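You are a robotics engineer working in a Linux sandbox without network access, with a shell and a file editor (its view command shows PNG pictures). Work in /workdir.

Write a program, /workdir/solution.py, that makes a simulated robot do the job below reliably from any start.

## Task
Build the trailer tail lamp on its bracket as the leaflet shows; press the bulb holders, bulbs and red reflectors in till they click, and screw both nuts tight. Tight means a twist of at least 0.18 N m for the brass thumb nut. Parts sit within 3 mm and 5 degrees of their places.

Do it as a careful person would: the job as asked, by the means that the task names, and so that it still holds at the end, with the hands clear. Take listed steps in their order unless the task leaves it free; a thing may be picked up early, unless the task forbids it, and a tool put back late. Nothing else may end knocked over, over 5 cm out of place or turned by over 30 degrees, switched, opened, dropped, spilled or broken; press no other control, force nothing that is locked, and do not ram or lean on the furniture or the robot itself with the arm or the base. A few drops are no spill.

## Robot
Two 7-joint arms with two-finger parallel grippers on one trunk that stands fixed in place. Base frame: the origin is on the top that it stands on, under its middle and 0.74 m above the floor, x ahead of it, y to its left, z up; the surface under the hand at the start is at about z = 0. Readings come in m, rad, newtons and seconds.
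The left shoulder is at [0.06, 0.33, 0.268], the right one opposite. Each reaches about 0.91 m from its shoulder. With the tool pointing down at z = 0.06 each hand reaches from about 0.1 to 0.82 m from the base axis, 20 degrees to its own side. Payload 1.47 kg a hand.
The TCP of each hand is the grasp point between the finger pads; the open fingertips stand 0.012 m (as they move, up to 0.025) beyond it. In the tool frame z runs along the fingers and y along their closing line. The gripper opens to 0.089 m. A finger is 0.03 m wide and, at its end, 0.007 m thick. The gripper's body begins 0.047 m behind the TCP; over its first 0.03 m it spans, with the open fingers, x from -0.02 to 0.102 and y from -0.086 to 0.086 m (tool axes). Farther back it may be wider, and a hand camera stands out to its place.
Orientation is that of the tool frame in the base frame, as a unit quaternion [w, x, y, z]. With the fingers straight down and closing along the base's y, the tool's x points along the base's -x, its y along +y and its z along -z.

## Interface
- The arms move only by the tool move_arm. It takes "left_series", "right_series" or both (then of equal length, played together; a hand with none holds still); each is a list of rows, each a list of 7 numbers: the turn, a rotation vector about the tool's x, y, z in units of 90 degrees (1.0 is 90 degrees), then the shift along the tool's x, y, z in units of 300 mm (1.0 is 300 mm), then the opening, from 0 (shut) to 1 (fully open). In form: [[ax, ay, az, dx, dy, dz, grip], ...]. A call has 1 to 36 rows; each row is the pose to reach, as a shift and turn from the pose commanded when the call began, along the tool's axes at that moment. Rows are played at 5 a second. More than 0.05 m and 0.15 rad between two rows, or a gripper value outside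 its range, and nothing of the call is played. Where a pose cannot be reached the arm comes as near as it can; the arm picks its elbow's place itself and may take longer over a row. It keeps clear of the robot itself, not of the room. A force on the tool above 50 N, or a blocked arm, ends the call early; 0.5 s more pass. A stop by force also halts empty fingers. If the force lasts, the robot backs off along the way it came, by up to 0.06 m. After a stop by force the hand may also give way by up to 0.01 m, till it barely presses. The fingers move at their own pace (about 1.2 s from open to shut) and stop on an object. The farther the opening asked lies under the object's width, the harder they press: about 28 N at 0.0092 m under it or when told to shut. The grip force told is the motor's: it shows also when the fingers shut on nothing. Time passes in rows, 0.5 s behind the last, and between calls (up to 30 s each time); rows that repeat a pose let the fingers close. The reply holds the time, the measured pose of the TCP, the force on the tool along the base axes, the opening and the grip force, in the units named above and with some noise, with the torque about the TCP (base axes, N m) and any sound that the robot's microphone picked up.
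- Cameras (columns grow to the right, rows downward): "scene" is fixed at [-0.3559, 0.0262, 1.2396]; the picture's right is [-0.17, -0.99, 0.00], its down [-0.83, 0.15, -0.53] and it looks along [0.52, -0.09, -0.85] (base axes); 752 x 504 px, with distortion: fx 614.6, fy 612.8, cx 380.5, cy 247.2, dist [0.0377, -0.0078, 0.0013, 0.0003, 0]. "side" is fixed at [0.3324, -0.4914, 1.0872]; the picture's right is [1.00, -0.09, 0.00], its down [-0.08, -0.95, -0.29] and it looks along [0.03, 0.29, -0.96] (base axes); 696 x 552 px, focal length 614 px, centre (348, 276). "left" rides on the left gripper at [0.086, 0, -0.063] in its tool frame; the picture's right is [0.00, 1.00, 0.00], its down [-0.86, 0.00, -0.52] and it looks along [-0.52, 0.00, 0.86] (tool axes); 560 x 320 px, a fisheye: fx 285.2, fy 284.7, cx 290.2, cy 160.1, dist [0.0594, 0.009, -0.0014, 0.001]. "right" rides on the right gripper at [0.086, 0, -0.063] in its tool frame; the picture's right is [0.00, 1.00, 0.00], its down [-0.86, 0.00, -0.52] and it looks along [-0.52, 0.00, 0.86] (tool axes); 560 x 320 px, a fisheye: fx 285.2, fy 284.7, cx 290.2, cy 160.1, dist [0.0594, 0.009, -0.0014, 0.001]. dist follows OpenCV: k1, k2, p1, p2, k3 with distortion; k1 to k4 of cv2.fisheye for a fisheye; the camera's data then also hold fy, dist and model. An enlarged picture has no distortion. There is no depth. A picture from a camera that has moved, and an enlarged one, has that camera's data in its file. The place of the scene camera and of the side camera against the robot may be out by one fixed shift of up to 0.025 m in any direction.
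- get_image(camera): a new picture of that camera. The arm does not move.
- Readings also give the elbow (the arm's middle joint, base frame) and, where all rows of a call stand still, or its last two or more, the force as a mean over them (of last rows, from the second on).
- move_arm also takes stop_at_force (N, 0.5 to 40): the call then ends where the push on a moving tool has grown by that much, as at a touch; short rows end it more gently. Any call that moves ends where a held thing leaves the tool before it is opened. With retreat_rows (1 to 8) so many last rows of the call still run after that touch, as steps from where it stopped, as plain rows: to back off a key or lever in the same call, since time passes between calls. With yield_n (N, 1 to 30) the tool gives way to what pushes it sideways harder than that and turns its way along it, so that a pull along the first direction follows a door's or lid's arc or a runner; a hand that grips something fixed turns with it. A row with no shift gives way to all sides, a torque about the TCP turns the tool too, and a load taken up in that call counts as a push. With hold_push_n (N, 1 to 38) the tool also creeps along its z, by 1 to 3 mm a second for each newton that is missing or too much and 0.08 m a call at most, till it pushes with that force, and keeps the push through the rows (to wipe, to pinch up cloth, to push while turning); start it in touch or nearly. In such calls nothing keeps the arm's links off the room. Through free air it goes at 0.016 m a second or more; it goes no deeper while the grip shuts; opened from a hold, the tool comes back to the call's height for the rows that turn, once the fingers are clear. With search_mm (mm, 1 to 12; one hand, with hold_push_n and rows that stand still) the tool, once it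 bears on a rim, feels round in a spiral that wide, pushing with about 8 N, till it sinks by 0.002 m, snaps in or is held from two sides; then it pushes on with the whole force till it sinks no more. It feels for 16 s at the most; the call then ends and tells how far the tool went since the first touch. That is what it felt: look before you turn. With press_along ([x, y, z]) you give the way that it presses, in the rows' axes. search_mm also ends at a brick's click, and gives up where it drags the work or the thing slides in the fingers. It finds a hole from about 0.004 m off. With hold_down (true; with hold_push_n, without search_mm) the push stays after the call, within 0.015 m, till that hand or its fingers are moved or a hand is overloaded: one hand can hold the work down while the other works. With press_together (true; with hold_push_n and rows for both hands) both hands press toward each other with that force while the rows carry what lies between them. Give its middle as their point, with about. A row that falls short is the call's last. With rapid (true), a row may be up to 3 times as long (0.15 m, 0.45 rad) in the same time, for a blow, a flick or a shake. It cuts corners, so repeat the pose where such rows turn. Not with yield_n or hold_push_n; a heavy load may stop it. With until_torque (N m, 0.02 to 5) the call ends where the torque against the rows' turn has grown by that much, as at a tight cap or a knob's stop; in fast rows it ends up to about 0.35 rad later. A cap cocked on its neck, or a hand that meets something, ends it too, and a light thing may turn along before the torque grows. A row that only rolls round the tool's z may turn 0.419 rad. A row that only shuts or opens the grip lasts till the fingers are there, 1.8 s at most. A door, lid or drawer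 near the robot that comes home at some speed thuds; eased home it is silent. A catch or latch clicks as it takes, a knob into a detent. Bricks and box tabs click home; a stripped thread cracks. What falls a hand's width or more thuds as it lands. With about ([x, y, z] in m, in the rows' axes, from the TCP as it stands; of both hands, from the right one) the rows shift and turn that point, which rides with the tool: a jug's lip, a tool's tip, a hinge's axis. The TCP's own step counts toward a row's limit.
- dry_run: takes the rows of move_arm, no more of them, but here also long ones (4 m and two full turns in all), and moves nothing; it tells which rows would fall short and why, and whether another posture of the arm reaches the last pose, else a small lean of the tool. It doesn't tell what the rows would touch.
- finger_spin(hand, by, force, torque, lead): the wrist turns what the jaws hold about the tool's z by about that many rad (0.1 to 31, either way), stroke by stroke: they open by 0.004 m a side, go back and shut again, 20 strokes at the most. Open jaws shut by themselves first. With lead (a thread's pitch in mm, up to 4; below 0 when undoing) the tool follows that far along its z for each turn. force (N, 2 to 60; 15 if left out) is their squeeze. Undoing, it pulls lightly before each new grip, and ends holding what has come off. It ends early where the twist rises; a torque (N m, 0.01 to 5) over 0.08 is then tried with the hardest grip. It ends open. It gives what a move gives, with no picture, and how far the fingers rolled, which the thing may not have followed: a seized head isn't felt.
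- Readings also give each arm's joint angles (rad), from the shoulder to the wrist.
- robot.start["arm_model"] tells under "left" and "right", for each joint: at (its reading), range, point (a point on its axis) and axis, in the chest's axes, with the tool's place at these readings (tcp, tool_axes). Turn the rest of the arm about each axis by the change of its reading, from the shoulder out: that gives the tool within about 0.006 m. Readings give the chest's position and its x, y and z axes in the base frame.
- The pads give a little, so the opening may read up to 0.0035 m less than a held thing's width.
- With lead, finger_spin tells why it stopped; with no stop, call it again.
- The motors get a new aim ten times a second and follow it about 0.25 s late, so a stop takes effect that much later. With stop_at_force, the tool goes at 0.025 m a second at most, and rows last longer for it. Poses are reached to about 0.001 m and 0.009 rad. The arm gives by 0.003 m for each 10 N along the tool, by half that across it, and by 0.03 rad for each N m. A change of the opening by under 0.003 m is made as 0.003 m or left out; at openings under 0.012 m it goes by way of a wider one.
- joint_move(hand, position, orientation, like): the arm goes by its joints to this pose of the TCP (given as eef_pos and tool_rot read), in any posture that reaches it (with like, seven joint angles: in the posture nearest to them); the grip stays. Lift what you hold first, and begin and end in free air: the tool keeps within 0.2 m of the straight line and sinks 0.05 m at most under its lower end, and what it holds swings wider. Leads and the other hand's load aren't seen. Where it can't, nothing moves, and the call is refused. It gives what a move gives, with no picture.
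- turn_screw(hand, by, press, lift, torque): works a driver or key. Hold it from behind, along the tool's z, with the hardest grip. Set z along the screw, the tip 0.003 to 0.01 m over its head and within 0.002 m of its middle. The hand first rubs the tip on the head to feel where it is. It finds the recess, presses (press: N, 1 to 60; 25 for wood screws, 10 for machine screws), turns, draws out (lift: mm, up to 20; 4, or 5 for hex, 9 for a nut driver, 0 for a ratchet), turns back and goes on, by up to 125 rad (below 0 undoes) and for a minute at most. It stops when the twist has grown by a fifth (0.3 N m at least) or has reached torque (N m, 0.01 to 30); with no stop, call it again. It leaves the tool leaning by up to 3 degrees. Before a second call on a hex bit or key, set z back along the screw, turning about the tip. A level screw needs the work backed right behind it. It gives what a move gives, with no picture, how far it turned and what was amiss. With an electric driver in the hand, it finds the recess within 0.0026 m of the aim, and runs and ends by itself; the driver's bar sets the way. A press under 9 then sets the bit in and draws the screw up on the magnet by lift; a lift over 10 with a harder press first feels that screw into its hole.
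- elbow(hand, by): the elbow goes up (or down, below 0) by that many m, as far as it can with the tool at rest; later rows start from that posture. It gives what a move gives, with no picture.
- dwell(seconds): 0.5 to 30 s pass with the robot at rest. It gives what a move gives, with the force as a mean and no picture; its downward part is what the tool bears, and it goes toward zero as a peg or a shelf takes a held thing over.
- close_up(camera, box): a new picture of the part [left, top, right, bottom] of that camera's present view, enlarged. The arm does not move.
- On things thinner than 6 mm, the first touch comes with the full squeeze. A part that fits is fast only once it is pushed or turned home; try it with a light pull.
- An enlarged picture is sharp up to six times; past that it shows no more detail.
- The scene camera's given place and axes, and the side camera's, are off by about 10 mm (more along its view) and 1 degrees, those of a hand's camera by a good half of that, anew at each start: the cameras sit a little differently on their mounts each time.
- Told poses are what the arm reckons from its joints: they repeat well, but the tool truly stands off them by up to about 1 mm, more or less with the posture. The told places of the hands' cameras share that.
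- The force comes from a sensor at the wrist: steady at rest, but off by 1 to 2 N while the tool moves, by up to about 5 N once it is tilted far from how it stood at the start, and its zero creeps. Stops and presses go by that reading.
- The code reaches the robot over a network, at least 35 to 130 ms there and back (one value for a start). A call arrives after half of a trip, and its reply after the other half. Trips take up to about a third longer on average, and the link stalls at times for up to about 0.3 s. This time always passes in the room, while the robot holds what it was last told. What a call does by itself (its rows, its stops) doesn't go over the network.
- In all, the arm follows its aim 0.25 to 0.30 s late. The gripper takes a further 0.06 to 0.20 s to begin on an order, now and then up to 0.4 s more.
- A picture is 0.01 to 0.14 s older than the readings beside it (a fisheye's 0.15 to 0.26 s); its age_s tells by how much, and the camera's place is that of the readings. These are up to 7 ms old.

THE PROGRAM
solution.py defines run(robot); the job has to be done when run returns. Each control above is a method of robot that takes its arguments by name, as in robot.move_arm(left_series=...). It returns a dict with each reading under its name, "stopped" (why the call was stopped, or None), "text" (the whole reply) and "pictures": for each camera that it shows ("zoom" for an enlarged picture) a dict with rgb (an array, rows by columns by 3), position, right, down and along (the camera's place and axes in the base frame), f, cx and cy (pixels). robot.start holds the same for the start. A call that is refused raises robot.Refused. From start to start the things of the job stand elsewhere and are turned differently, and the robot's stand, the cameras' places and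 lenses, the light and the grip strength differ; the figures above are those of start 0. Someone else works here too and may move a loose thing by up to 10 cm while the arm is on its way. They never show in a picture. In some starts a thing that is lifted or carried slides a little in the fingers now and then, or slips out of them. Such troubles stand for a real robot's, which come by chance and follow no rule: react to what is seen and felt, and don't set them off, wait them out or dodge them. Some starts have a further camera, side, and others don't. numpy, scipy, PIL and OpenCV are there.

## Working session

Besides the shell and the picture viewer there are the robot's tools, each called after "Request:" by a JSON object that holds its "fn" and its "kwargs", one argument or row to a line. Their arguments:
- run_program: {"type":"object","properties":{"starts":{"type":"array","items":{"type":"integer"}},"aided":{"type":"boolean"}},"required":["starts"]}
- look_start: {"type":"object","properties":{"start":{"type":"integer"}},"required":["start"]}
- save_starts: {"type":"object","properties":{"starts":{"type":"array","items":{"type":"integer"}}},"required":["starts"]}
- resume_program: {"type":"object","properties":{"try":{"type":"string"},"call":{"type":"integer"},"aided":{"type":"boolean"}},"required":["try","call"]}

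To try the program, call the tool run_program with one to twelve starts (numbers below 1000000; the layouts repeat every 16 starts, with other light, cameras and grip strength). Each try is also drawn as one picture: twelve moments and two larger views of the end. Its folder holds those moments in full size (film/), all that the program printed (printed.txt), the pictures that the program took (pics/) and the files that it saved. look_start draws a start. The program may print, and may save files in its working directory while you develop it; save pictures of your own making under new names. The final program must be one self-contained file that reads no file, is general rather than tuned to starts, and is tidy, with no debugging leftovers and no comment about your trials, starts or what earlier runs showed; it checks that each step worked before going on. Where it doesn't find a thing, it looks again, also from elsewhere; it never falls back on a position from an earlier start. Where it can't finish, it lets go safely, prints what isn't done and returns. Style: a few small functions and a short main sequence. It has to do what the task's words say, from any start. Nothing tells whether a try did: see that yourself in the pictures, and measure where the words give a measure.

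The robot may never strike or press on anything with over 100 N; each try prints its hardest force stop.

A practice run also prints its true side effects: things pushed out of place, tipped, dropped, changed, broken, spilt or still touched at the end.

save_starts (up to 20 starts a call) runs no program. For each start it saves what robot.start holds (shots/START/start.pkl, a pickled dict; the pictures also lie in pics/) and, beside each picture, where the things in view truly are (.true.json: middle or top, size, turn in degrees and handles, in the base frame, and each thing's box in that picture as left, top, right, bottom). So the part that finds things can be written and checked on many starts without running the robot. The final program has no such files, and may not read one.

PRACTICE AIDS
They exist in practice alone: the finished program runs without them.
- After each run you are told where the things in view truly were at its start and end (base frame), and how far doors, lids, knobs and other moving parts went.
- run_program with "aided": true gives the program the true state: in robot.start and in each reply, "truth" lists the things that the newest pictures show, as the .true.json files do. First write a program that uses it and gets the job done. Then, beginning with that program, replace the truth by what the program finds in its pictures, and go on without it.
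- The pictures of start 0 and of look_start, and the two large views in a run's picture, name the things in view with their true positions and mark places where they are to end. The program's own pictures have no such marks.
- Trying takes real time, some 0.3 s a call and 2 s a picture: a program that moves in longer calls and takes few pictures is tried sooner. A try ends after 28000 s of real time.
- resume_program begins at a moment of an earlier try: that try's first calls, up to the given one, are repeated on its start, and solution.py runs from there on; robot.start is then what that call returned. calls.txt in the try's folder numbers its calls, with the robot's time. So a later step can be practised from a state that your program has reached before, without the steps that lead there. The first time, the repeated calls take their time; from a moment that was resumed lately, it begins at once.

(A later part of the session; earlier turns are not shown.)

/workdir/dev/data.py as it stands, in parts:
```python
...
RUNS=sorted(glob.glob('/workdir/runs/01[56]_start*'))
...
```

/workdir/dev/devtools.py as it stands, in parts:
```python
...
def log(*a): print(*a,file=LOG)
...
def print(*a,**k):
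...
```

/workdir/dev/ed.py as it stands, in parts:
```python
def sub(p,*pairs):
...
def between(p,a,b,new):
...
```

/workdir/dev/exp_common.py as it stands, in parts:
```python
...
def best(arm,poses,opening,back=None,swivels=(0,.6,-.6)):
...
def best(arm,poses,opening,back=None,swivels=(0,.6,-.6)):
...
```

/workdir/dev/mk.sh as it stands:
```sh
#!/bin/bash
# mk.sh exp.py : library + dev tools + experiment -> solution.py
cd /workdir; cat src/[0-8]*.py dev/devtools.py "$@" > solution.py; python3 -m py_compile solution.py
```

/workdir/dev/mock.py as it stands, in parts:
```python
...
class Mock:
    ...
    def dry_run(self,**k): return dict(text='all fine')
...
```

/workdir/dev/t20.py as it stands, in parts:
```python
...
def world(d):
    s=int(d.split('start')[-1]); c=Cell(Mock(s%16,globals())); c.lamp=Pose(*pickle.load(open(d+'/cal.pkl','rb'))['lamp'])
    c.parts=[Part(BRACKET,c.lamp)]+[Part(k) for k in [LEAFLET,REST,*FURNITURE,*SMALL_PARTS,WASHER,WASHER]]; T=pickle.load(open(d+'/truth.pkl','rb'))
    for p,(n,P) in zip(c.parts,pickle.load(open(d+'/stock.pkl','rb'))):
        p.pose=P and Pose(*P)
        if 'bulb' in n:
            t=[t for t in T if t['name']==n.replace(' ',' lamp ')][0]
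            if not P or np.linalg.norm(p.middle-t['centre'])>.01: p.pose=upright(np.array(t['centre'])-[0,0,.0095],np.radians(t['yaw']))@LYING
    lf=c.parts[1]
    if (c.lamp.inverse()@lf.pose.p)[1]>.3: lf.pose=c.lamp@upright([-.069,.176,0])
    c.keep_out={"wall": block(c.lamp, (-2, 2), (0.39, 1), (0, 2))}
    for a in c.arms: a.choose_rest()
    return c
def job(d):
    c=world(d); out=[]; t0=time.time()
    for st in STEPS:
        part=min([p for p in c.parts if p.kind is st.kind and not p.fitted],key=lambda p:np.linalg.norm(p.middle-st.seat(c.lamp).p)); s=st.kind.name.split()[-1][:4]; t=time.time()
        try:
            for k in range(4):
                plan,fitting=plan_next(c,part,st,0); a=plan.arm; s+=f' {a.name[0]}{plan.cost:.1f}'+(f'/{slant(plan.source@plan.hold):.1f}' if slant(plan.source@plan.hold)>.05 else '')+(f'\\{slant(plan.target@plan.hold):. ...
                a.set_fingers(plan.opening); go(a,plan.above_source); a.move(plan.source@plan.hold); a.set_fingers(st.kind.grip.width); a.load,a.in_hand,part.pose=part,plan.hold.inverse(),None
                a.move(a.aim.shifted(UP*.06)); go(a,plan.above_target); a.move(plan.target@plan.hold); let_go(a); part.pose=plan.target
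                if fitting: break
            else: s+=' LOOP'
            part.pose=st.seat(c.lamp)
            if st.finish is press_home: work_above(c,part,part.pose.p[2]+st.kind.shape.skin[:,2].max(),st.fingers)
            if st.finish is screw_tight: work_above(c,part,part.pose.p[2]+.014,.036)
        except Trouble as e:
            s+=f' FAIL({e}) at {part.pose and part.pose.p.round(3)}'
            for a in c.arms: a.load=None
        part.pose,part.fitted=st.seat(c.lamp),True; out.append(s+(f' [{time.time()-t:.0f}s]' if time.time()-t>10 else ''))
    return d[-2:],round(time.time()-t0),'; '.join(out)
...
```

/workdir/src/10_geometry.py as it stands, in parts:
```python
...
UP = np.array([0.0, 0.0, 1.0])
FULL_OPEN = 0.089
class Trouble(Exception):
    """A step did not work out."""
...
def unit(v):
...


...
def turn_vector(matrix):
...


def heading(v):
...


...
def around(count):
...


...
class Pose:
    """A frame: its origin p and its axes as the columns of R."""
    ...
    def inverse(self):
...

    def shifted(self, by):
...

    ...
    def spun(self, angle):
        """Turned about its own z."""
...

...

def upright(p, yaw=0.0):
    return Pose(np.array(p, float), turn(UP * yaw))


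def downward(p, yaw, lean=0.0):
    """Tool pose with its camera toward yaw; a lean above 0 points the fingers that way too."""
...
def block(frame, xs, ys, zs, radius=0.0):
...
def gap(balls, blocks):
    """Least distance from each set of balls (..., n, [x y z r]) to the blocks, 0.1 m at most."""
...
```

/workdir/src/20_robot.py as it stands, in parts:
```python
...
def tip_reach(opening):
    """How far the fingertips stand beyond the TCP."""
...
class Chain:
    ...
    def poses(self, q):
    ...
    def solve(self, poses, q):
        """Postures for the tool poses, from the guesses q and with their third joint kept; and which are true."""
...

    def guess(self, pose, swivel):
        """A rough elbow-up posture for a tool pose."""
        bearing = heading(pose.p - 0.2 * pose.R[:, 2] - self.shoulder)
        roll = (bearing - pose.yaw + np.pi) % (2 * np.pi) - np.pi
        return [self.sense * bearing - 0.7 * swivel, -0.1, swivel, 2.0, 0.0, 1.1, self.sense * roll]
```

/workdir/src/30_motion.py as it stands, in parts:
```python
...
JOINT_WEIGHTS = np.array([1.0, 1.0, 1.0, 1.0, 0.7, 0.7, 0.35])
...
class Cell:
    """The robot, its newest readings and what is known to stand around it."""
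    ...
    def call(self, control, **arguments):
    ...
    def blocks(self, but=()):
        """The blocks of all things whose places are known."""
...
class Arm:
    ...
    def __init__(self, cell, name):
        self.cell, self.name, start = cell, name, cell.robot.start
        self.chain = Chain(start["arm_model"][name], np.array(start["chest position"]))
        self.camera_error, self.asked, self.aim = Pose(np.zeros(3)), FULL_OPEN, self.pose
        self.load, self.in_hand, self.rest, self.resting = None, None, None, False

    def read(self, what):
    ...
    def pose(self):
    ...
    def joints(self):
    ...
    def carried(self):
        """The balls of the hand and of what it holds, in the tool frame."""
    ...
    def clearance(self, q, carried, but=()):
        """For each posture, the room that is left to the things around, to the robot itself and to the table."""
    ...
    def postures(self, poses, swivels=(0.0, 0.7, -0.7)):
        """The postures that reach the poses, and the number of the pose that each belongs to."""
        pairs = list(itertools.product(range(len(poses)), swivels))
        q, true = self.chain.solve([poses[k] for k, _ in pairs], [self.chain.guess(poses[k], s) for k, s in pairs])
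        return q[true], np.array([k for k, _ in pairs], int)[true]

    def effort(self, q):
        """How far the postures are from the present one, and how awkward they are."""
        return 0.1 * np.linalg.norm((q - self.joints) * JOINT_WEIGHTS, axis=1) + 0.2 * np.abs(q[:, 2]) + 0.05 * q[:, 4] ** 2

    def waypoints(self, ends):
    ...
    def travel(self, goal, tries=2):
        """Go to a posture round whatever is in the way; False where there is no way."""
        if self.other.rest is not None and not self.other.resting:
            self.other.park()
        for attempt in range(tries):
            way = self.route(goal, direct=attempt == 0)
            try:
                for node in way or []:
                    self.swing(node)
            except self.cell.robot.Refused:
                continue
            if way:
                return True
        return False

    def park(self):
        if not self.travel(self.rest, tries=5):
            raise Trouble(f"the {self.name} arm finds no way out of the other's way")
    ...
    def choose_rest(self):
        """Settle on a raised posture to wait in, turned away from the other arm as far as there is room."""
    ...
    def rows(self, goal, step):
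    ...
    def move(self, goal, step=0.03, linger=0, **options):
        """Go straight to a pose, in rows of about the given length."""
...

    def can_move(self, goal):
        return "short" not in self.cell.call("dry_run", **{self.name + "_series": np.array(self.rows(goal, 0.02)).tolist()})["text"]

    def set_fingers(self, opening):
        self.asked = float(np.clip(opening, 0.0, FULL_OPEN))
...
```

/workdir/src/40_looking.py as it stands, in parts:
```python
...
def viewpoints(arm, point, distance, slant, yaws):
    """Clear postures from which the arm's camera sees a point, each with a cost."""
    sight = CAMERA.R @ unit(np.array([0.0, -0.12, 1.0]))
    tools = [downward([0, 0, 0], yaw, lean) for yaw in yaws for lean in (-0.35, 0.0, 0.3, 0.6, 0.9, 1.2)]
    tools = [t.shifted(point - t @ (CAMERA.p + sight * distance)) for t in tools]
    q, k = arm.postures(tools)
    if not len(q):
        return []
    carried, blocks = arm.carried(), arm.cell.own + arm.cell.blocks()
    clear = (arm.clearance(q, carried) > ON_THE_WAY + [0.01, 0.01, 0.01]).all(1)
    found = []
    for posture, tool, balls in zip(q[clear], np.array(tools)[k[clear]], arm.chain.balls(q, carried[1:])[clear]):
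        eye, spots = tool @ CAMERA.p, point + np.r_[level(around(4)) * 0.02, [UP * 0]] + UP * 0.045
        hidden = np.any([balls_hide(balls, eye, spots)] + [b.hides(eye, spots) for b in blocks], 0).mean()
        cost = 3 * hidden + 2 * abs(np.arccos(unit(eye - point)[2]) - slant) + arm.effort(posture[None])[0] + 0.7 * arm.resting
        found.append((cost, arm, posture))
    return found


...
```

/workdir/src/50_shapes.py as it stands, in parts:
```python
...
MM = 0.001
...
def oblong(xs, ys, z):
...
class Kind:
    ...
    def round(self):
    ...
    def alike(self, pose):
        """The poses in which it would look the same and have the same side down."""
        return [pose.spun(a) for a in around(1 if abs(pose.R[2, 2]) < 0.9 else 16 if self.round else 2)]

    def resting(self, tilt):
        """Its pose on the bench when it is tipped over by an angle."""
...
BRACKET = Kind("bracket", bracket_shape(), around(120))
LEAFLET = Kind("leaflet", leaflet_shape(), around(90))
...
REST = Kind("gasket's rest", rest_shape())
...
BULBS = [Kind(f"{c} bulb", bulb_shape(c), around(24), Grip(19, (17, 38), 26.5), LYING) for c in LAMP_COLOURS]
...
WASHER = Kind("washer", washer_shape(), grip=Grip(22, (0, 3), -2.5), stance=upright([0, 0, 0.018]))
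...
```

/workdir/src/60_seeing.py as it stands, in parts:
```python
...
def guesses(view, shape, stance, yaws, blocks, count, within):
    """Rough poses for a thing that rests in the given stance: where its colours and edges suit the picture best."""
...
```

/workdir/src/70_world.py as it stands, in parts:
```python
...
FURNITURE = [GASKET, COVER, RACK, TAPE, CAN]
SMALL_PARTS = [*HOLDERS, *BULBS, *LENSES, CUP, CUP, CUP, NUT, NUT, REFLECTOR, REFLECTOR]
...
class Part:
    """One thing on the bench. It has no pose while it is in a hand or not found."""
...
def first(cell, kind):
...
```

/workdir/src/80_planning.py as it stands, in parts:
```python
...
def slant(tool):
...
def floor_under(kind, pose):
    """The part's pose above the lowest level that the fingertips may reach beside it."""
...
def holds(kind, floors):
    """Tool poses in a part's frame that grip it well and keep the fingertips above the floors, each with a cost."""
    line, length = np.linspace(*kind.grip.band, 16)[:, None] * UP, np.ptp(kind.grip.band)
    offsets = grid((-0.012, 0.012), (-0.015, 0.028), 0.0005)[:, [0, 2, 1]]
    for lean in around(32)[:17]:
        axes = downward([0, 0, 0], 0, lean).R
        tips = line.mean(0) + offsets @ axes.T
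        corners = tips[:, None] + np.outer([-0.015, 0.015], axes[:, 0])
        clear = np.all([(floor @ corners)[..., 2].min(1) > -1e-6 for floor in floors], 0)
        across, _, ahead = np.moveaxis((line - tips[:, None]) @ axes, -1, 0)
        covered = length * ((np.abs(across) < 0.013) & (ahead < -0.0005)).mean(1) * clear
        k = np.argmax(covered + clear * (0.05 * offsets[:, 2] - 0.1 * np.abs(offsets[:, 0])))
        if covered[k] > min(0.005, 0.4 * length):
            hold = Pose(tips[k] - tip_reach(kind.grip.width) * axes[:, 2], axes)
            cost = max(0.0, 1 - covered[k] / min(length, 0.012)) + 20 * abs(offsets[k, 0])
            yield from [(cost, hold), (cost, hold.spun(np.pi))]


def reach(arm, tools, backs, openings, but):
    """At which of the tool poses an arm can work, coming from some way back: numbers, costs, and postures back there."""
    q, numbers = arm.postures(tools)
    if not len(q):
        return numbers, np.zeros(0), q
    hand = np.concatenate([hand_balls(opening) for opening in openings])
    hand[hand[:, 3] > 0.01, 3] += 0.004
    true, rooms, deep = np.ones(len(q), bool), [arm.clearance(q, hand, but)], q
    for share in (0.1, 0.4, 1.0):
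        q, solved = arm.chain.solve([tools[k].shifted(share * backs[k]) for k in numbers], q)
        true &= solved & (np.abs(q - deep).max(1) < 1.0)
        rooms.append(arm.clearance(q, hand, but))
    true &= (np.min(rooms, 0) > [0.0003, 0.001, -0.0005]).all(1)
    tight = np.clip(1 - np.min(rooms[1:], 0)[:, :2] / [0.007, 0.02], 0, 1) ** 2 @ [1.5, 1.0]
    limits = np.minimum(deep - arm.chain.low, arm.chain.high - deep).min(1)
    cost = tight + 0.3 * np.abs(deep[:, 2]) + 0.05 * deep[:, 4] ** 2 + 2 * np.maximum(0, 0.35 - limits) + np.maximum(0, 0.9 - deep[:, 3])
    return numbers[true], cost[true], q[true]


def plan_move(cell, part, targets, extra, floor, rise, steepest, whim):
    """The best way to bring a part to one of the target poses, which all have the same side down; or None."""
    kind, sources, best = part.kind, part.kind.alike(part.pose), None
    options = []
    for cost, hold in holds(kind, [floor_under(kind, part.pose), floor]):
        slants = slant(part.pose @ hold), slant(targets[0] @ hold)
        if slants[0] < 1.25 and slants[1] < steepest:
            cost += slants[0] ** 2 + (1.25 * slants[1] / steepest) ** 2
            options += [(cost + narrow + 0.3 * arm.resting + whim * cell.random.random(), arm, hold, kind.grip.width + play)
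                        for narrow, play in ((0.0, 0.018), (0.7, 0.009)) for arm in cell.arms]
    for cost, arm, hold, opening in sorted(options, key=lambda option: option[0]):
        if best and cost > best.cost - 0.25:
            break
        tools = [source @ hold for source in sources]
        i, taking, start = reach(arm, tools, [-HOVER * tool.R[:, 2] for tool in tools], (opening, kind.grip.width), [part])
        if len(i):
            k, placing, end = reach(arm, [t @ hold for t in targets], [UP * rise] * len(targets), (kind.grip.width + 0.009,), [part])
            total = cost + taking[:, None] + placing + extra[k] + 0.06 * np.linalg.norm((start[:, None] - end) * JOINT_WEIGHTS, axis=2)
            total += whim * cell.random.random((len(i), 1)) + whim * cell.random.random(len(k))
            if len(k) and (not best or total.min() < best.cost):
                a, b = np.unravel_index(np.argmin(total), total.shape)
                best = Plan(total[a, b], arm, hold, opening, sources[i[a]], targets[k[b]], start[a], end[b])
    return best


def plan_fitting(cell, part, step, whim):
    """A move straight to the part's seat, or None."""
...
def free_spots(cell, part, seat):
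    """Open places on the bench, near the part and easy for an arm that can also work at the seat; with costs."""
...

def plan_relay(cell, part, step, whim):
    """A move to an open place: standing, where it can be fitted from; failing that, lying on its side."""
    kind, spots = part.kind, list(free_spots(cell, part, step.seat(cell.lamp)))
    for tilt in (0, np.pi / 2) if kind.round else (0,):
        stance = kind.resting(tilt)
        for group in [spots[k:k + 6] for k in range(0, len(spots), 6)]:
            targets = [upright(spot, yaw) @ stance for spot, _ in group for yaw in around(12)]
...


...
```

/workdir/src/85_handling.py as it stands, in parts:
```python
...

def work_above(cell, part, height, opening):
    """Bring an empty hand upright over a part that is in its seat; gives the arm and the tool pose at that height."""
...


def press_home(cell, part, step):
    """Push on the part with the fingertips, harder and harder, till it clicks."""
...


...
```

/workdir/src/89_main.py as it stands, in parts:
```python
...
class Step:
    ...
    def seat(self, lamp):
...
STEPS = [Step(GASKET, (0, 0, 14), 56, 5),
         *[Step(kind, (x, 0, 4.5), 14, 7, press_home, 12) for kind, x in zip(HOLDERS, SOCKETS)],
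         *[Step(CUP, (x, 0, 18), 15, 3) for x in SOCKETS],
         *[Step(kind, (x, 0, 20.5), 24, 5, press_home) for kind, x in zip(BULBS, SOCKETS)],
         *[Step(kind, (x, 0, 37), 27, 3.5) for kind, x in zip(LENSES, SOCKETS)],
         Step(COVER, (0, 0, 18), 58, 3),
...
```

View /tmp/a.png

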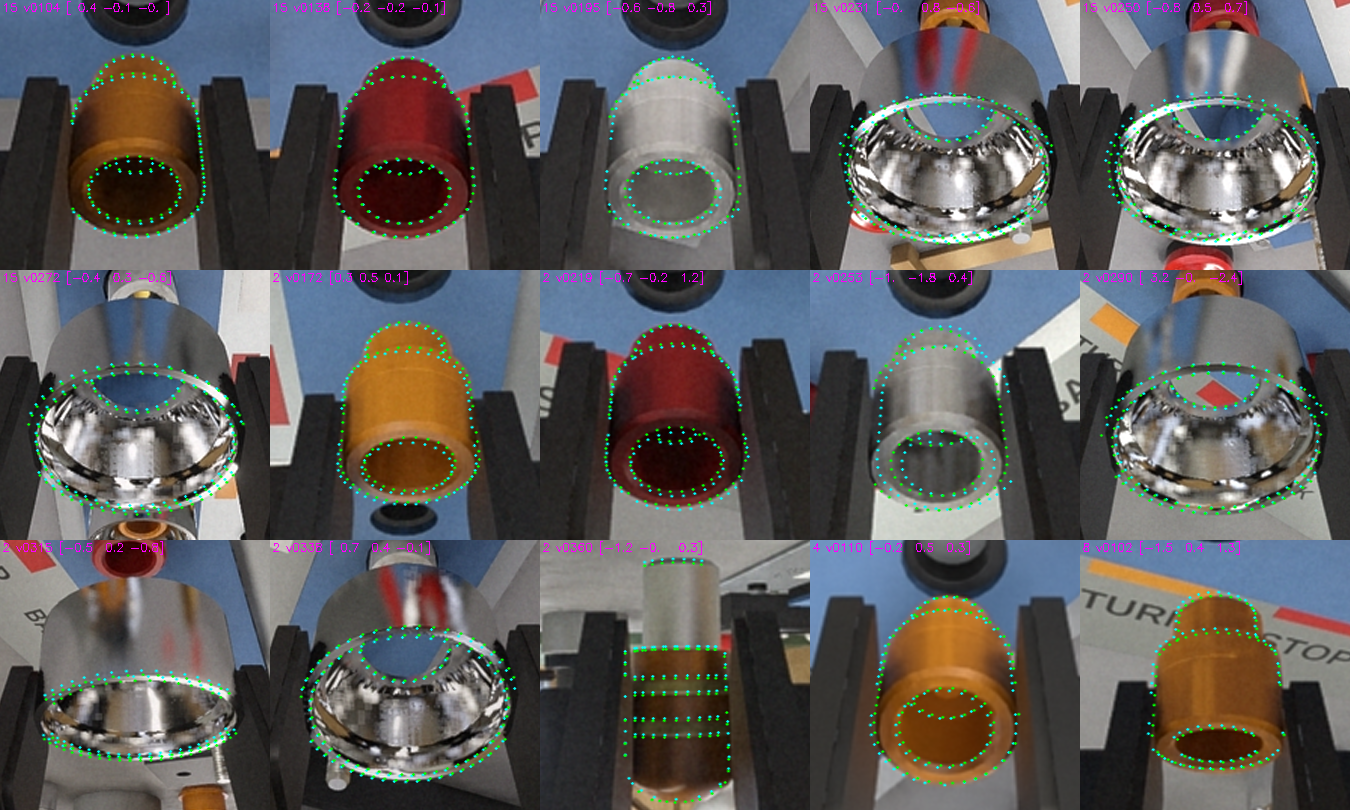

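```bash
cd /workdir/dev && cat > t25.py <<'EOF'
exec(open('t20.py').read().split('def job')[0])
for r in ('43','44','39','t1','35'):
    c=world([d for d in RUNS if d.endswith(r)][0]); print(r,c.lamp.p,c.lamp.yaw)
    for p in c.parts:
        if p.kind in BULBS: print(' ',p,(c.lamp.inverse()@p.middle).round(3),(c.lamp.inverse()@p.pose).R.round(2).T.tolist())
    print('  near:',[(str(p),(c.lamp.inverse()@p.middle)[:2].round(3).tolist()) for p in c.parts[1:] if p.pose and np.all(np.abs(c.lamp.inverse()@p.middle)[:2]<[.2,.13])])
EOF
python3 t25.py
```

```text
43 [ 0.3208 -0.0491 -0.    ] -1.5691766495189778
  orange bulb [-0.133  0.136  0.01 ] [[-0.0, 0.03, -1.0], [1.0, 0.06, 0.0], [0.06, -1.0, -0.03]]
  red bulb [-0.18  -0.007  0.01 ] [[0.02, 0.01, -1.0], [-0.31, 0.95, -0.0], [0.95, 0.31, 0.03]]
  white bulb [-0.424  0.006  0.01 ] [[-0.0, -0.0, -1.0], [0.94, -0.33, 0.0], [-0.33, -0.94, 0.0]]
  near: [('cover', [0.179, 0.116]), ('white holder', [-0.047, 0.118]), ('red bulb', [-0.18, -0.007])]
44 [0.4042 0.1624 0.    ] -2.35601486677661
  orange bulb [ 0.014 -0.226  0.009] [[0.0, 0.01, -1.0], [1.0, -0.07, 0.0], [-0.07, -1.0, -0.01]]
  red bulb [-0.142 -0.141  0.009] [[0.0, 0.0, -1.0], [0.2, -0.98, 0.0], [-0.98, -0.2, -0.0]]
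  white bulb [-0.158 -0.033  0.014] [[-0.02, 0.01, -1.0], [-0.41, -0.91, 0.0], [-0.91, 0.41, 0.02]]
  near: [('white bulb', [-0.158, -0.033]), ('nut', [-0.018, 0.09]), ('reflector', [-0.016, -0.118])]
39 [ 0.4037  0.1631 -0.    ] -2.35359423461093
  orange bulb [-0.001 -0.257  0.009] [[0.0, -0.0, -1.0], [-0.93, 0.38, -0.0], [0.38, 0.93, 0.0]]
  red bulb [-0.513 -0.037  0.009] [[0.0, -0.0, -1.0], [-0.18, -0.98, 0.0], [-0.98, 0.18, -0.0]]
  white bulb [-0.109  0.128  0.01 ] [[-0.01, -0.0, -1.0], [0.36, -0.93, 0.0], [-0.93, -0.36, 0.01]]
  near: [('white bulb', [-0.109, 0.128])]
t1 [ 0.2205 -0.2494  0.    ] -1.5719935893562613
  orange bulb [-0.364 -0.005  0.01 ] [[0.0, 0.0, -1.0], [-1.0, 0.09, -0.0], [0.09, 1.0, 0.0]]
  red bulb [-0.095 -0.068  0.013] [[0.01, 0.01, -1.0], [0.7, -0.71, 0.0], [-0.71, -0.7, -0.01]]
  white bulb [-0.315 -0.298  0.009] [[0.0, 0.0, -1.0], [1.0, -0.09, 0.0], [-0.09, -1.0, -0.0]]
  near: [('white holder', [-0.068, 0.107]), ('red bulb', [-0.095, -0.068]), ('cup', [0.143, 0.107]), ('nut', [-0.021, 0.114])]
35 [ 0.4032  0.1628 -0.    ] -2.356113686334103
  orange bulb [-0.176 -0.234  0.01 ] [[0.0, 0.0, -1.0], [-0.37, 0.93, -0.0], [0.93, 0.37, 0.0]]
  red bulb [-0.325  0.344  0.009] [[-0.02, -0.05, -1.0], [-0.94, 0.34, 0.0], [0.34, 0.94, -0.05]]
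  white bulb [-0.365  0.069  0.01 ] [[-0.0, 0.0, -1.0], [0.53, 0.85, -0.0], [0.85, -0.53, -0.0]]
  near: [('cover', [0.195, -0.078]), ('red holder', [0.013, -0.113]), ('cup', [0.045, 0.13])]
```

```bash
cd /workdir/dev && cat > t25.py <<'EOF'
exec(open('t20.py').read().split('def job')[0])
c=world([d for d in RUNS if d.endswith('44')][0])
for st in STEPS[:7]:
    part=min([p for p in c.parts if p.kind is st.kind and not p.fitted],key=lambda p:np.linalg.norm(p.middle-st.seat(c.lamp).p)); part.pose,part.fitted=st.seat(c.lamp),True
st=STEPS[7]; part=first(c,st.kind)
for k in range(2):
    print(part.pose.p,part.pose.R[:,2])
    spots=list(free_spots(c,part,st.seat(c.lamp))); print([(s[:2].round(2).tolist(),round(x,2)) for s,x in spots[:8]])
    stance=st.kind.resting(0); print([(round(x,2),round(slant(part.pose@h),2),round(slant(stance@h),2)) for x,h in holds(st.kind,[floor_under(st.kind,part.pose),floor_under(st.kind,stance)])])
    plan=plan_relay(c,part,st,0); part.pose=plan.target
EOF
python3 t25.py
```

```text
[0.2489 0.296  0.0094] [-0.6583  0.7527 -0.0126]
[([0.33, 0.44], np.float64(0.52)), ([0.23, 0.25], np.float64(0.57)), ([0.4, 0.48], np.float64(0.63)), ([0.31, 0.51], np.float64(0.65)), ([0.31, 0.37], np.float64(0.71)), ([0.17, 0.2], np.float64(0.73)), ([0.38, 0.55], np.float64(0.77)), ([0.47, 0.52], np.float64(0.79))]
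[(np.float64(0.16), np.float64(1.58), np.float64(0.0)), (np.float64(0.16), np.float64(1.58), np.float64(0.0)), (np.float64(0.21), np.float64(1.39), np.float64(0.2)), (np.float64(0.21), np.float64(1.39), np.float64(0.2)), (np.float64(0.23), np.float64(1.19), np.float64(0.39)), (np.float64(0.23), np.float64(1.19), np.float64(0.39)), (np.float64(0.26), np.float64(0.99), np.float64(0.59)), (np.float64(0.26), np.float64(0.99), np.float64(0.59)), (np.float64(0.26), np.float64(0.8), np.float64(0.79)), (np.float64(0.26), np.float64(0.8), np.float64(0.79)), (np.float64(0.15), np.float64(0.6), np.float64(0.98)), (np.float64(0.15), np.float64(0.6), np.float64(0.98)), (np.float64(0.09), np.float64(0.41), np.float64(1.18)), (np.float64(0.09), np.float64(0.41), np.float64(1.18)), (np.float64(0.0), np.float64(0.21), np.float64(1.37)), (np.float64(0.0), np.float64(0.21), np.float64(1.37)), (np.float64(0.0), np.float64(0.01), np.float64(1.57)), (np.float64(0.0), np.float64(0.01), np.float64(1.57)), (np.float64(0.0), np.float64(0.18), np.float64(1.77)), (np.float64(0.0), np.float64(0.18), np.float64(1.77)), (np.float64(0.05), np.float64(0.38), np.float64(1.96)), (np.float64(0.05), np.float64(0.38), np.float64(1.96)), (np.float64(0.1), np.float64(0.58), np.float64(2.16)), (np.float64(0.1), np.float64(0.58), np.float64(2.16)), (np.float64(0.24), np.float64(0.77), np.float64(2.36)), (np.float64(0.24), np.float64(0.77), np.float64(2.36)), (np.float64(0.27), np.float64(0.97), np.float64(2.55)), (np.float64(0.27), np.float64(0.97), np.float64(2.55)), (np.float64(0.23), np.float64(1.17), np.float64(2.75)), (np.float64(0.23), np.float64(1.17), np.float64(2.75)), (np.float64(0.21), np.float64(1.36), np.float64(2.95)), (np.float64(0.21), np.float64(1.36), np.float64(2.95)), (np.float64(0.17), np.float64(1.56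), np.float64(3.14)), (np.float64(0.17), np.float64(1.56), np.float64(3.14))]
[0.2463 0.2434 0.0094] [-0.866  0.5    0.   ]
[([0.23, 0.25], np.float64(0.5)), ([0.33, 0.44], np.float64(0.6)), ([0.17, 0.2], np.float64(0.65)), ([0.4, 0.48], np.float64(0.7)), ([0.31, 0.51], np.float64(0.74)), ([0.31, 0.37], np.float64(0.78)), ([0.1, 0.18], np.float64(0.82)), ([0.38, 0.55], np.float64(0.85))]
[(np.float64(0.16), np.float64(1.57), np.float64(0.0)), (np.float64(0.16), np.float64(1.57), np.float64(0.0)), (np.float64(0.21), np.float64(1.37), np.float64(0.2)), (np.float64(0.21), np.float64(1.37), np.float64(0.2)), (np.float64(0.22), np.float64(1.18), np.float64(0.39)), (np.float64(0.22), np.float64(1.18), np.float64(0.39)), (np.float64(0.19), np.float64(0.98), np.float64(0.59)), (np.float64(0.19), np.float64(0.98), np.float64(0.59)), (np.float64(0.24), np.float64(0.79), np.float64(0.79)), (np.float64(0.24), np.float64(0.79), np.float64(0.79)), (np.float64(0.09), np.float64(0.59), np.float64(0.98)), (np.float64(0.09), np.float64(0.59), np.float64(0.98)), (np.float64(0.06), np.float64(0.39), np.float64(1.18)), (np.float64(0.06), np.float64(0.39), np.float64(1.18)), (np.float64(0.0), np.float64(0.2), np.float64(1.37)), (np.float64(0.0), np.float64(0.2), np.float64(1.37)), (np.float64(0.0), np.float64(0.0), np.float64(1.57)), (np.float64(0.0), np.float64(0.0), np.float64(1.57)), (np.float64(0.0), np.float64(0.2), np.float64(1.77)), (np.float64(0.0), np.float64(0.2), np.float64(1.77)), (np.float64(0.06), np.float64(0.39), np.float64(1.96)), (np.float64(0.06), np.float64(0.39), np.float64(1.96)), (np.float64(0.09), np.float64(0.59), np.float64(2.16)), (np.float64(0.09), np.float64(0.59), np.float64(2.16)), (np.float64(0.24), np.float64(0.79), np.float64(2.36)), (np.float64(0.24), np.float64(0.79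), np.float64(2.36)), (np.float64(0.19), np.float64(0.98), np.float64(2.55)), (np.float64(0.19), np.float64(0.98), np.float64(2.55)), (np.float64(0.22), np.float64(1.18), np.float64(2.75)), (np.float64(0.22), np.float64(1.18), np.float64(2.75)), (np.float64(0.21), np.float64(1.37), np.float64(2.95)), (np.float64(0.21), np.float64(1.37), np.float64(2.95)), (np.float64(0.16), np.float64(1.57), np.float64(3.14)), (np.float64(0.16), np.float64(1.57), np.float64(3.14))]
```

```bash
cd /workdir/dev && cat > p1.py <<'EOF'
from ed import *
between('20_robot.py','    def guess(self, pose, swivel):',None,'''    def guesses(self, pose, swivels):
        """Rough elbow-up postures for a tool pose; close to the arm's foot, also with the wrist turned over."""
        wrist = pose.p - 0.2 * pose.R[:, 2] - self.shoulder
        base, roll = self.sense * heading(wrist), self.sense * (heading(wrist) - pose.yaw)
        found = [[base - 0.7 * s, -0.1, s, 2.0, 0.0, 1.1, roll] for s in swivels]
        if np.hypot(*wrist[:2]) < 0.23:
            found += [[base - s, -0.25, s, 2.8, -2.9 * np.sign(s), -0.55, roll + np.pi] for s in swivels if s]
        return found


''')
sub('30_motion.py',('''        pairs = list(itertools.product(range(len(poses)), swivels))
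        q, true = self.chain.solve([poses[k] for k, _ in pairs], [self.chain.guess(poses[k], s) for k, s in pairs])
        return q[true], np.array([k for k, _ in pairs], int)[true]
''','''        numbers, rough = zip(*[(k, q) for k, pose in enumerate(poses) for q in self.chain.guesses(pose, swivels)])
        q, true = self.chain.solve([poses[k] for k in numbers], rough)
        return q[true], np.array(numbers)[true]
'''),
('''self.load, self.in_hand, self.rest, self.resting = None, None, None, False''','''self.load, self.in_hand, self.rest, self.resting, self.shunned = None, None, None, False, np.full((1, 7), 9.0)'''),
('''    def effort(self, q):
        """How far the postures are from the present one, and how awkward they are."""
        return 0.1 * np.linalg.norm((q - self.joints) * JOINT_WEIGHTS, axis=1) + 0.2 * np.abs(q[:, 2]) + 0.05 * q[:, 4] ** 2
''','''    def awkwardness(self, q):
        """A cost for postures that are twisted, folded, stretched, near a stop or like one that could not be reached."""
        to_stop = np.minimum(q - self.chain.low, self.chain.high - q).min(1)
        like_shunned = np.clip(1 - np.linalg.norm((q[:, None] - self.shunned) * JOINT_WEIGHTS, axis=2) / 0.8, 0, 1).sum(1)
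        folded = np.maximum(0, q[:, 3] - 2.8) * np.maximum(0, q[:, 5] - 0.6)
        return (0.3 * np.abs(q[:, 2]) + 0.05 * q[:, 4] ** 2 + 15 * folded + np.maximum(0, 0.9 - q[:, 3])
                + 2 * np.maximum(0, 0.3 - to_stop) + 4 * like_shunned)

    def distance(self, q):
        return np.linalg.norm((q - self.joints) * JOINT_WEIGHTS, axis=1)
'''),
('''            if way:
                return True
        return False
''','''            if way:
                return True
        self.shunned = np.r_[self.shunned, [goal]]
        return False
'''),
('''    def can_move(self, goal):
        return "short" not in self.cell.call("dry_run", **{self.name + "_series": np.array(self.rows(goal, 0.02)).tolist()})["text"]

''','''    def push(self, force, seconds, **options):
        """Press straight down with a force, for a while."""
        return self.move(self.aim, linger=int(5 * seconds), hold_push_n=force, press_along=(-UP @ self.aim.R).tolist(), **options)

'''))
sub('40_looking.py',('''        cost = 3 * hidden + 2 * abs(np.arccos(unit(eye - point)[2]) - slant) + arm.effort(posture[None])[0] + 0.7 * arm.resting
        found.append((cost, arm, posture))''','''        cost = 3 * hidden + 2 * abs(np.arccos(unit(eye - point)[2]) - slant) + 0.7 * arm.resting
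        found.append((cost + 0.1 * arm.distance(posture[None])[0] + 0.7 * arm.awkwardness(posture[None])[0], arm, posture))'''))
sub('80_planning.py',('''    limits = np.minimum(deep - arm.chain.low, arm.chain.high - deep).min(1)
    cost = tight + 0.3 * np.abs(deep[:, 2]) + 0.05 * deep[:, 4] ** 2 + 2 * np.maximum(0, 0.35 - limits) + np.maximum(0, 0.9 - deep[:, 3])
    return numbers[true], cost[true], q[true]
''','''    return numbers[true], (tight + np.maximum(arm.awkwardness(deep), arm.awkwardness(q)))[true], q[true]
'''),
('''        corners = tips[:, None] + np.outer([-0.015, 0.015], axes[:, 0])
''','''        corners = tips[:, None] + oblong((-15, 15), np.array([-1, 1]) * (kind.grip.width / MM / 2 + 12), 0)[1:] @ axes.T
'''),
('''    kind, sources, best = part.kind, part.kind.alike(part.pose), None
    options = []
    for cost, hold in holds(kind, [floor_under(kind, part.pose), floor]):
        slants = slant(part.pose @ hold), slant(targets[0] @ hold)
        if slants[0] < 1.25 and slants[1] < steepest:
            cost += slants[0] ** 2 + (1.25 * slants[1] / steepest) ** 2
            options += [(cost + narrow + 0.3 * arm.resting + whim * cell.random.random(), arm, hold, kind.grip.width + play)
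                        for narrow, play in ((0.0, 0.018), (0.7, 0.009)) for arm in cell.arms]
    for cost, arm, hold, opening in sorted(options, key=lambda option: option[0]):
        if best and cost > best.cost - 0.25:
            break
''','''    kind, options, best = part.kind, [], None
    for roll in (0, 0.2, -0.2, 0.4, -0.4) if kind.round and lies(part.pose) else (0,):
        pose = part.pose.spun(roll)
        for cost, hold in holds(kind, [floor_under(kind, pose), floor]):
            slants = slant(pose @ hold), slant(targets[0] @ hold)
            if slants[0] < 1.25 and slants[1] < steepest:
                cost += 4 * abs(roll) + slants[0] ** 2 + (1.25 * slants[1] / steepest) ** 2
                options += [(cost + narrow + 0.3 * arm.resting + whim * cell.random.random(), arm, hold, kind.grip.width + play, pose)
                            for narrow, play in ((0.0, 0.018), (0.7, 0.009)) for arm in cell.arms]
    for cost, arm, hold, opening, pose in sorted(options, key=lambda option: option[0]):
        if best and cost > best.cost - 0.25:
            break
        sources = kind.alike(pose)
'''))
between('80_planning.py','def plan_relay(',None,'''def hard_to_raise(cell, pose):
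    """A cost for a lying part whose top points where a leaning hand would have little room or reach."""
    wrist = pose.p + 0.2 * (pose.R[:, 2] + UP)
    off = min(abs(np.hypot(*(wrist - arm.chain.shoulder)[:2]) - 0.44) for arm in cell.arms)
    return 8 * max(0.0, off - 0.08) + 30 * (0.1 - gap(np.r_[wrist, 0.05][None], cell.own + cell.blocks()))


def plan_relay(cell, part, step, whim, tilt=0.0):
    """A move to an open place, or None. The part is to stand where it can be fitted from, or to lie where it can be raised."""
    spots, stance = list(free_spots(cell, part, step.seat(cell.lamp))), part.kind.resting(tilt)
    for group in [spots[k:k + 4] for k in range(0, len(spots), 4)]:
        targets = [upright(spot, yaw) @ stance for spot, _ in group for yaw in around(12)]
        costs = np.repeat([cost for _, cost in group], 12) + [hard_to_raise(cell, target) if tilt else 0.0 for target in targets]
        plan = plan_move(cell, part, targets, costs, floor_under(part.kind, stance), 0.06, 1.25, whim)
        if plan:
            here, part.pose = part.pose, plan.target
            onward, part.pose = (plan_relay if tilt else plan_fitting)(cell, part, step, 0.0), here
            if onward:
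                return plan
    return None


def plan_next(cell, part, step, whim):
    """The next move for a part, and whether it leads to the seat."""
    direct = plan_fitting(cell, part, step, whim)
    plan = direct or plan_relay(cell, part, step, whim) or part.kind.round and plan_relay(cell, part, step, whim, np.pi / 2)
    if not plan:
        raise Trouble(f"no arm can take the {part} from where it lies")
    return plan, plan is direct


''')
sub('50_shapes.py',('''around(1 if abs(pose.R[2, 2]) < 0.9 else 16 if self.round else 2)''','''around(1 if lies(pose) else 16 if self.round else 2)'''))
sub('10_geometry.py',('''def upright(p, yaw=0.0):''','''def lies(pose):
    return abs(pose.R[2, 2]) < 0.8


def upright(p, yaw=0.0):'''))
between('85_handling.py','def work_above(','def press_home(','''def work_above(cell, part, height, opening, leans=(0.0,)):
    """Bring an empty hand over a part in its seat. Gives the arm, and the tool pose with the fingertips at a height."""
    tools, costs, found = [], [], []
    for yaw, lean in itertools.product(around(16), leans):
        tool = downward([0, 0, 0], yaw, lean)
        tools.append(tool.shifted([*part.pose.p[:2], height] - tool @ [-0.014 * np.sign(lean), 0, tip_reach(opening)]))
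        costs.append(10 * abs(lean))
    for arm in cell.arms:
        numbers, more, postures = reach(arm, tools, [UP * 0.05] * len(tools), (opening,), [part])
        found += zip(np.array(costs)[numbers] + more + 0.1 * arm.distance(postures) + 0.5 * arm.resting, [arm] * len(more), numbers, postures)
    for _, arm, k, posture in sorted(found, key=lambda f: f[0])[:4]:
        arm.set_fingers(opening)
        if arm.travel(posture):
            return arm, tools[k]
    raise Trouble(f"no arm can work above the {part}")


''')
EOF
python3 p1.py; sed -i 's/work_above(c,part,part.pose.p\[2\]+st.kind.shape.skin\[:,2\].max(),st.fingers)/s+=" P"+(lambda a,t:a.name[0]+f"{slant(t):.1f}"+"f"*int(abs(a.joints[4])>2))(*work_above(c,part,part.pose.p[2]+st.kind.shape.skin[:,2].max(),st.fingers,(0,.2,-.2,.35,-.35)))/; s/: work_above(c,part,part.pose.p\[2\]+.014,.036)/: s+=" S"+(lambda a,t:a.name[0]+"f"*int(abs(a.joints[4])>2))(*work_above(c,part,part.pose.p[2]+.014,.036))/' t20.py; export OMP_NUM_THREADS=1 OPENBLAS_NUM_THREADS=1; timeout 560 python3 t20.py t1 35 38 39 43 44 2>&1 | tail -30
```

```text
(no output)
```

```bash
cd /workdir && pkill -f t20.py; cat > dev/e11.py <<'EOF'
def world1(robot,d='/workdir/runs/015_start1'):
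    c=Cell(robot); c.n=0; k=pickle.load(open(d+'/cal.pkl','rb')); c.lamp=Pose(*k['lamp'])
    c.parts=[Part(BRACKET,c.lamp)]+[Part(k) for k in [LEAFLET,REST,*FURNITURE,*SMALL_PARTS,WASHER,WASHER]]
    for p,(n,P) in zip(c.parts,pickle.load(open(d+'/stock.pkl','rb'))): p.pose=P and Pose(*P)
    c.parts[1].pose=c.lamp@upright([-.069,.176,0]); c.keep_out={"wall": block(c.lamp, (-2, 2), (0.39, 1), (0, 2))}
    for a in c.arms: a.camera_error=Pose(*k[a.name]); a.choose_rest()
    return c
def dry(a,goal,n=30):
    shift, spin = (goal.p - a.aim.p) @ a.aim.R, turn_vector(a.aim.R.T @ goal.R)
    rows=[[*(spin * k / (np.pi / 2)), *(shift * k / 0.3), a.asked / FULL_OPEN] for k in np.arange(1,n+1)/n]
    return a.cell.robot.dry_run(**{a.name+'_series':np.array(rows).tolist()})['text'].replace('\n',' | ')[:420]
def run(robot):
    c=world1(robot); L,R=c.arms; peg=c.lamp@[.12,-.066,0]; nut=c.lamp@[.12,0,0]; out=unit((peg-R.chain.shoulder)*[1,1,0]); b=heading(out)
    R.set_fingers(.016)
    # flipped above the nut
    tools=[downward(nut+UP*.12,b+y) for y in (0,.8,-.8)]; q,k=R.postures(tools); cl=R.clearance(q,R.carried()); log(q,k,cl)
    i=np.argmin(R.awkwardness(q)+k); log('go',R.travel(q[i]),R.joints)
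    R.move(R.aim.shifted(-UP*.015)); log(R.joints)
    for y in (1.2,-1.2): R.move(downward(R.aim.p,b+y)); log('yaw',y,R.joints)
    R.move(downward(peg+out*.05+UP*.12,b)); log(R.joints)
    for yaw,lean,z in((0,0,.043),(0,-.2,.043),(1.57,0,.043),(0,0,.09),(0,-.4,.043),(0.8,0,.043)):
        g=downward(peg-out*.01+UP*z,b+yaw,lean); log('dry',yaw,lean,z,dry(R,g))
    for off,lean in((.012,0),(0.006,0),(0,0),(0,-.2),(-.008,-.2)):
        g=downward(peg+out*off+UP*.05,b,lean); R.move(g.shifted(UP*.05)); R.move(g); log('move',off,lean,(R.pose.p-g.p)*1000,turn_vector(R.pose.R@g.R.T),R.joints,R.clearance(R.joints[None],R.carried())); R.move(g.shifted(UP*.07))
    R.move(downward(peg+out*.05+UP*.12,b))
    # normal wrist, leaned
    for lean in(-.3,-.5):
        tools=[downward(peg+UP*.1,b,lean)]; q,k=R.postures(tools); keep=np.abs(q[:,4])<2; log('lean',lean,q[keep],R.clearance(q[keep],R.carried()) if keep.any() else '')
        if keep.any():
            log('go',R.travel(q[keep][0])); g=R.aim.shifted(-UP*.05); R.move(g); log('  miss',(R.pose.p-g.p)*1000); R.move(g.shifted(UP*.05))
    R.park(); L.set_fingers(.036)
    for p in (c.lamp.p,c.lamp@[.062,0,0],nut):
        tools=[downward(p+UP*.11,y) for y in around(8)]; q,k=L.postures(tools,(0,.7,-.7,1.3,-1.3))
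        if len(q):
            cl=L.clearance(q,L.carried()); i=np.argmax(cl[:,1]-.01*L.awkwardness(q)); log('left',p,q[i],cl[i]); log('go',L.travel(q[i]))
EOF
dev/mk.sh dev/e11.py
```

```text
(no output)
```

Request:
{"fn": "run_program", "kwargs": {
  "starts": [1]
}}

```text
start 1: the program ran to its end; ended at 71 s after 52 calls; force stops 0; side effects: none; picture: runs/019_start1/film.png
truly, at the start (base frame, m): blue lamp gasket middle [0.202, -0.024, 0.014], turned 3.0 degrees; black lamp cover middle [0.22, -0.475, 0.017], turned 0.0 degrees; chrome reflector cup middle [0.328, -0.393, 0.013], turned 112.0 degrees; orange lamp lens middle [0.197, -0.566, 0.019], turned -3.0 degrees; chrome reflector cup middle [0.058, -0.668, 0.013], turned -103.0 degrees; red lamp lens middle [-0.039, -0.39, 0.019], turned 48.0 degrees; chrome reflector cup middle [0.401, -0.653, 0.013], turned -56.0 degrees; white lamp lens middle [0.234, -0.692, 0.019], turned -89.0 degrees; nylon washer middle [0.094, 0.118, 0.02], turned -94.0 degrees; nylon washer middle [0.091, 0.068, 0.02], turned -94.0 degrees; orange bulb holder middle [-0.044, -0.188, 0.014], turned 79.0 degrees; orange lamp bulb middle [0.215, 0.114, 0.01], turned -80.0 degrees; red bulb holder middle [0.363, 0.118, 0.014], turned -74.0 degrees; red lamp bulb middle [0.153, -0.155, 0.013], turned -139.0 degrees; white bulb holder middle [0.327, -0.182, 0.014], turned 162.0 degrees; white lamp bulb middle [-0.077, 0.066, 0.009], turned 175.0 degrees
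truly, at the end (base frame, m): blue lamp gasket middle [0.202, -0.024, 0.014], turned 3.0 degrees; black lamp cover middle [0.22, -0.475, 0.017], turned 0.0 degrees; chrome reflector cup middle [0.328, -0.393, 0.013], turned 112.0 degrees; orange lamp lens middle [0.197, -0.566, 0.019], turned -3.0 degrees; chrome reflector cup middle [0.058, -0.668, 0.013], turned -103.0 degrees; red lamp lens middle [-0.039, -0.39, 0.019], turned 48.0 degrees; chrome reflector cup middle [0.401, -0.653, 0.013], turned -56.0 degrees; white lamp lens middle [0.234, -0.692, 0.019], turned -89.0 degrees; nylon washer middle [0.094, 0.118, 0.02], turned -94.0 degrees; nylon washer middle [0.091, 0.068, 0.02], turned -94.0 degrees; orange bulb holder middle [-0.044, -0.188, 0.014], turned 79.0 degrees; orange lamp bulb middle [0.215, 0.114, 0.01], turned -80.0 degrees; red bulb holder middle [0.363, 0.118, 0.014], turned -74.0 degrees; red lamp bulb middle [0.153, -0.155, 0.013], turned -139.0 degrees; white bulb holder middle [0.327, -0.182, 0.014], turned 162.0 degrees; white lamp bulb middle [-0.077, 0.066, 0.009], turned 175.0 degrees
```

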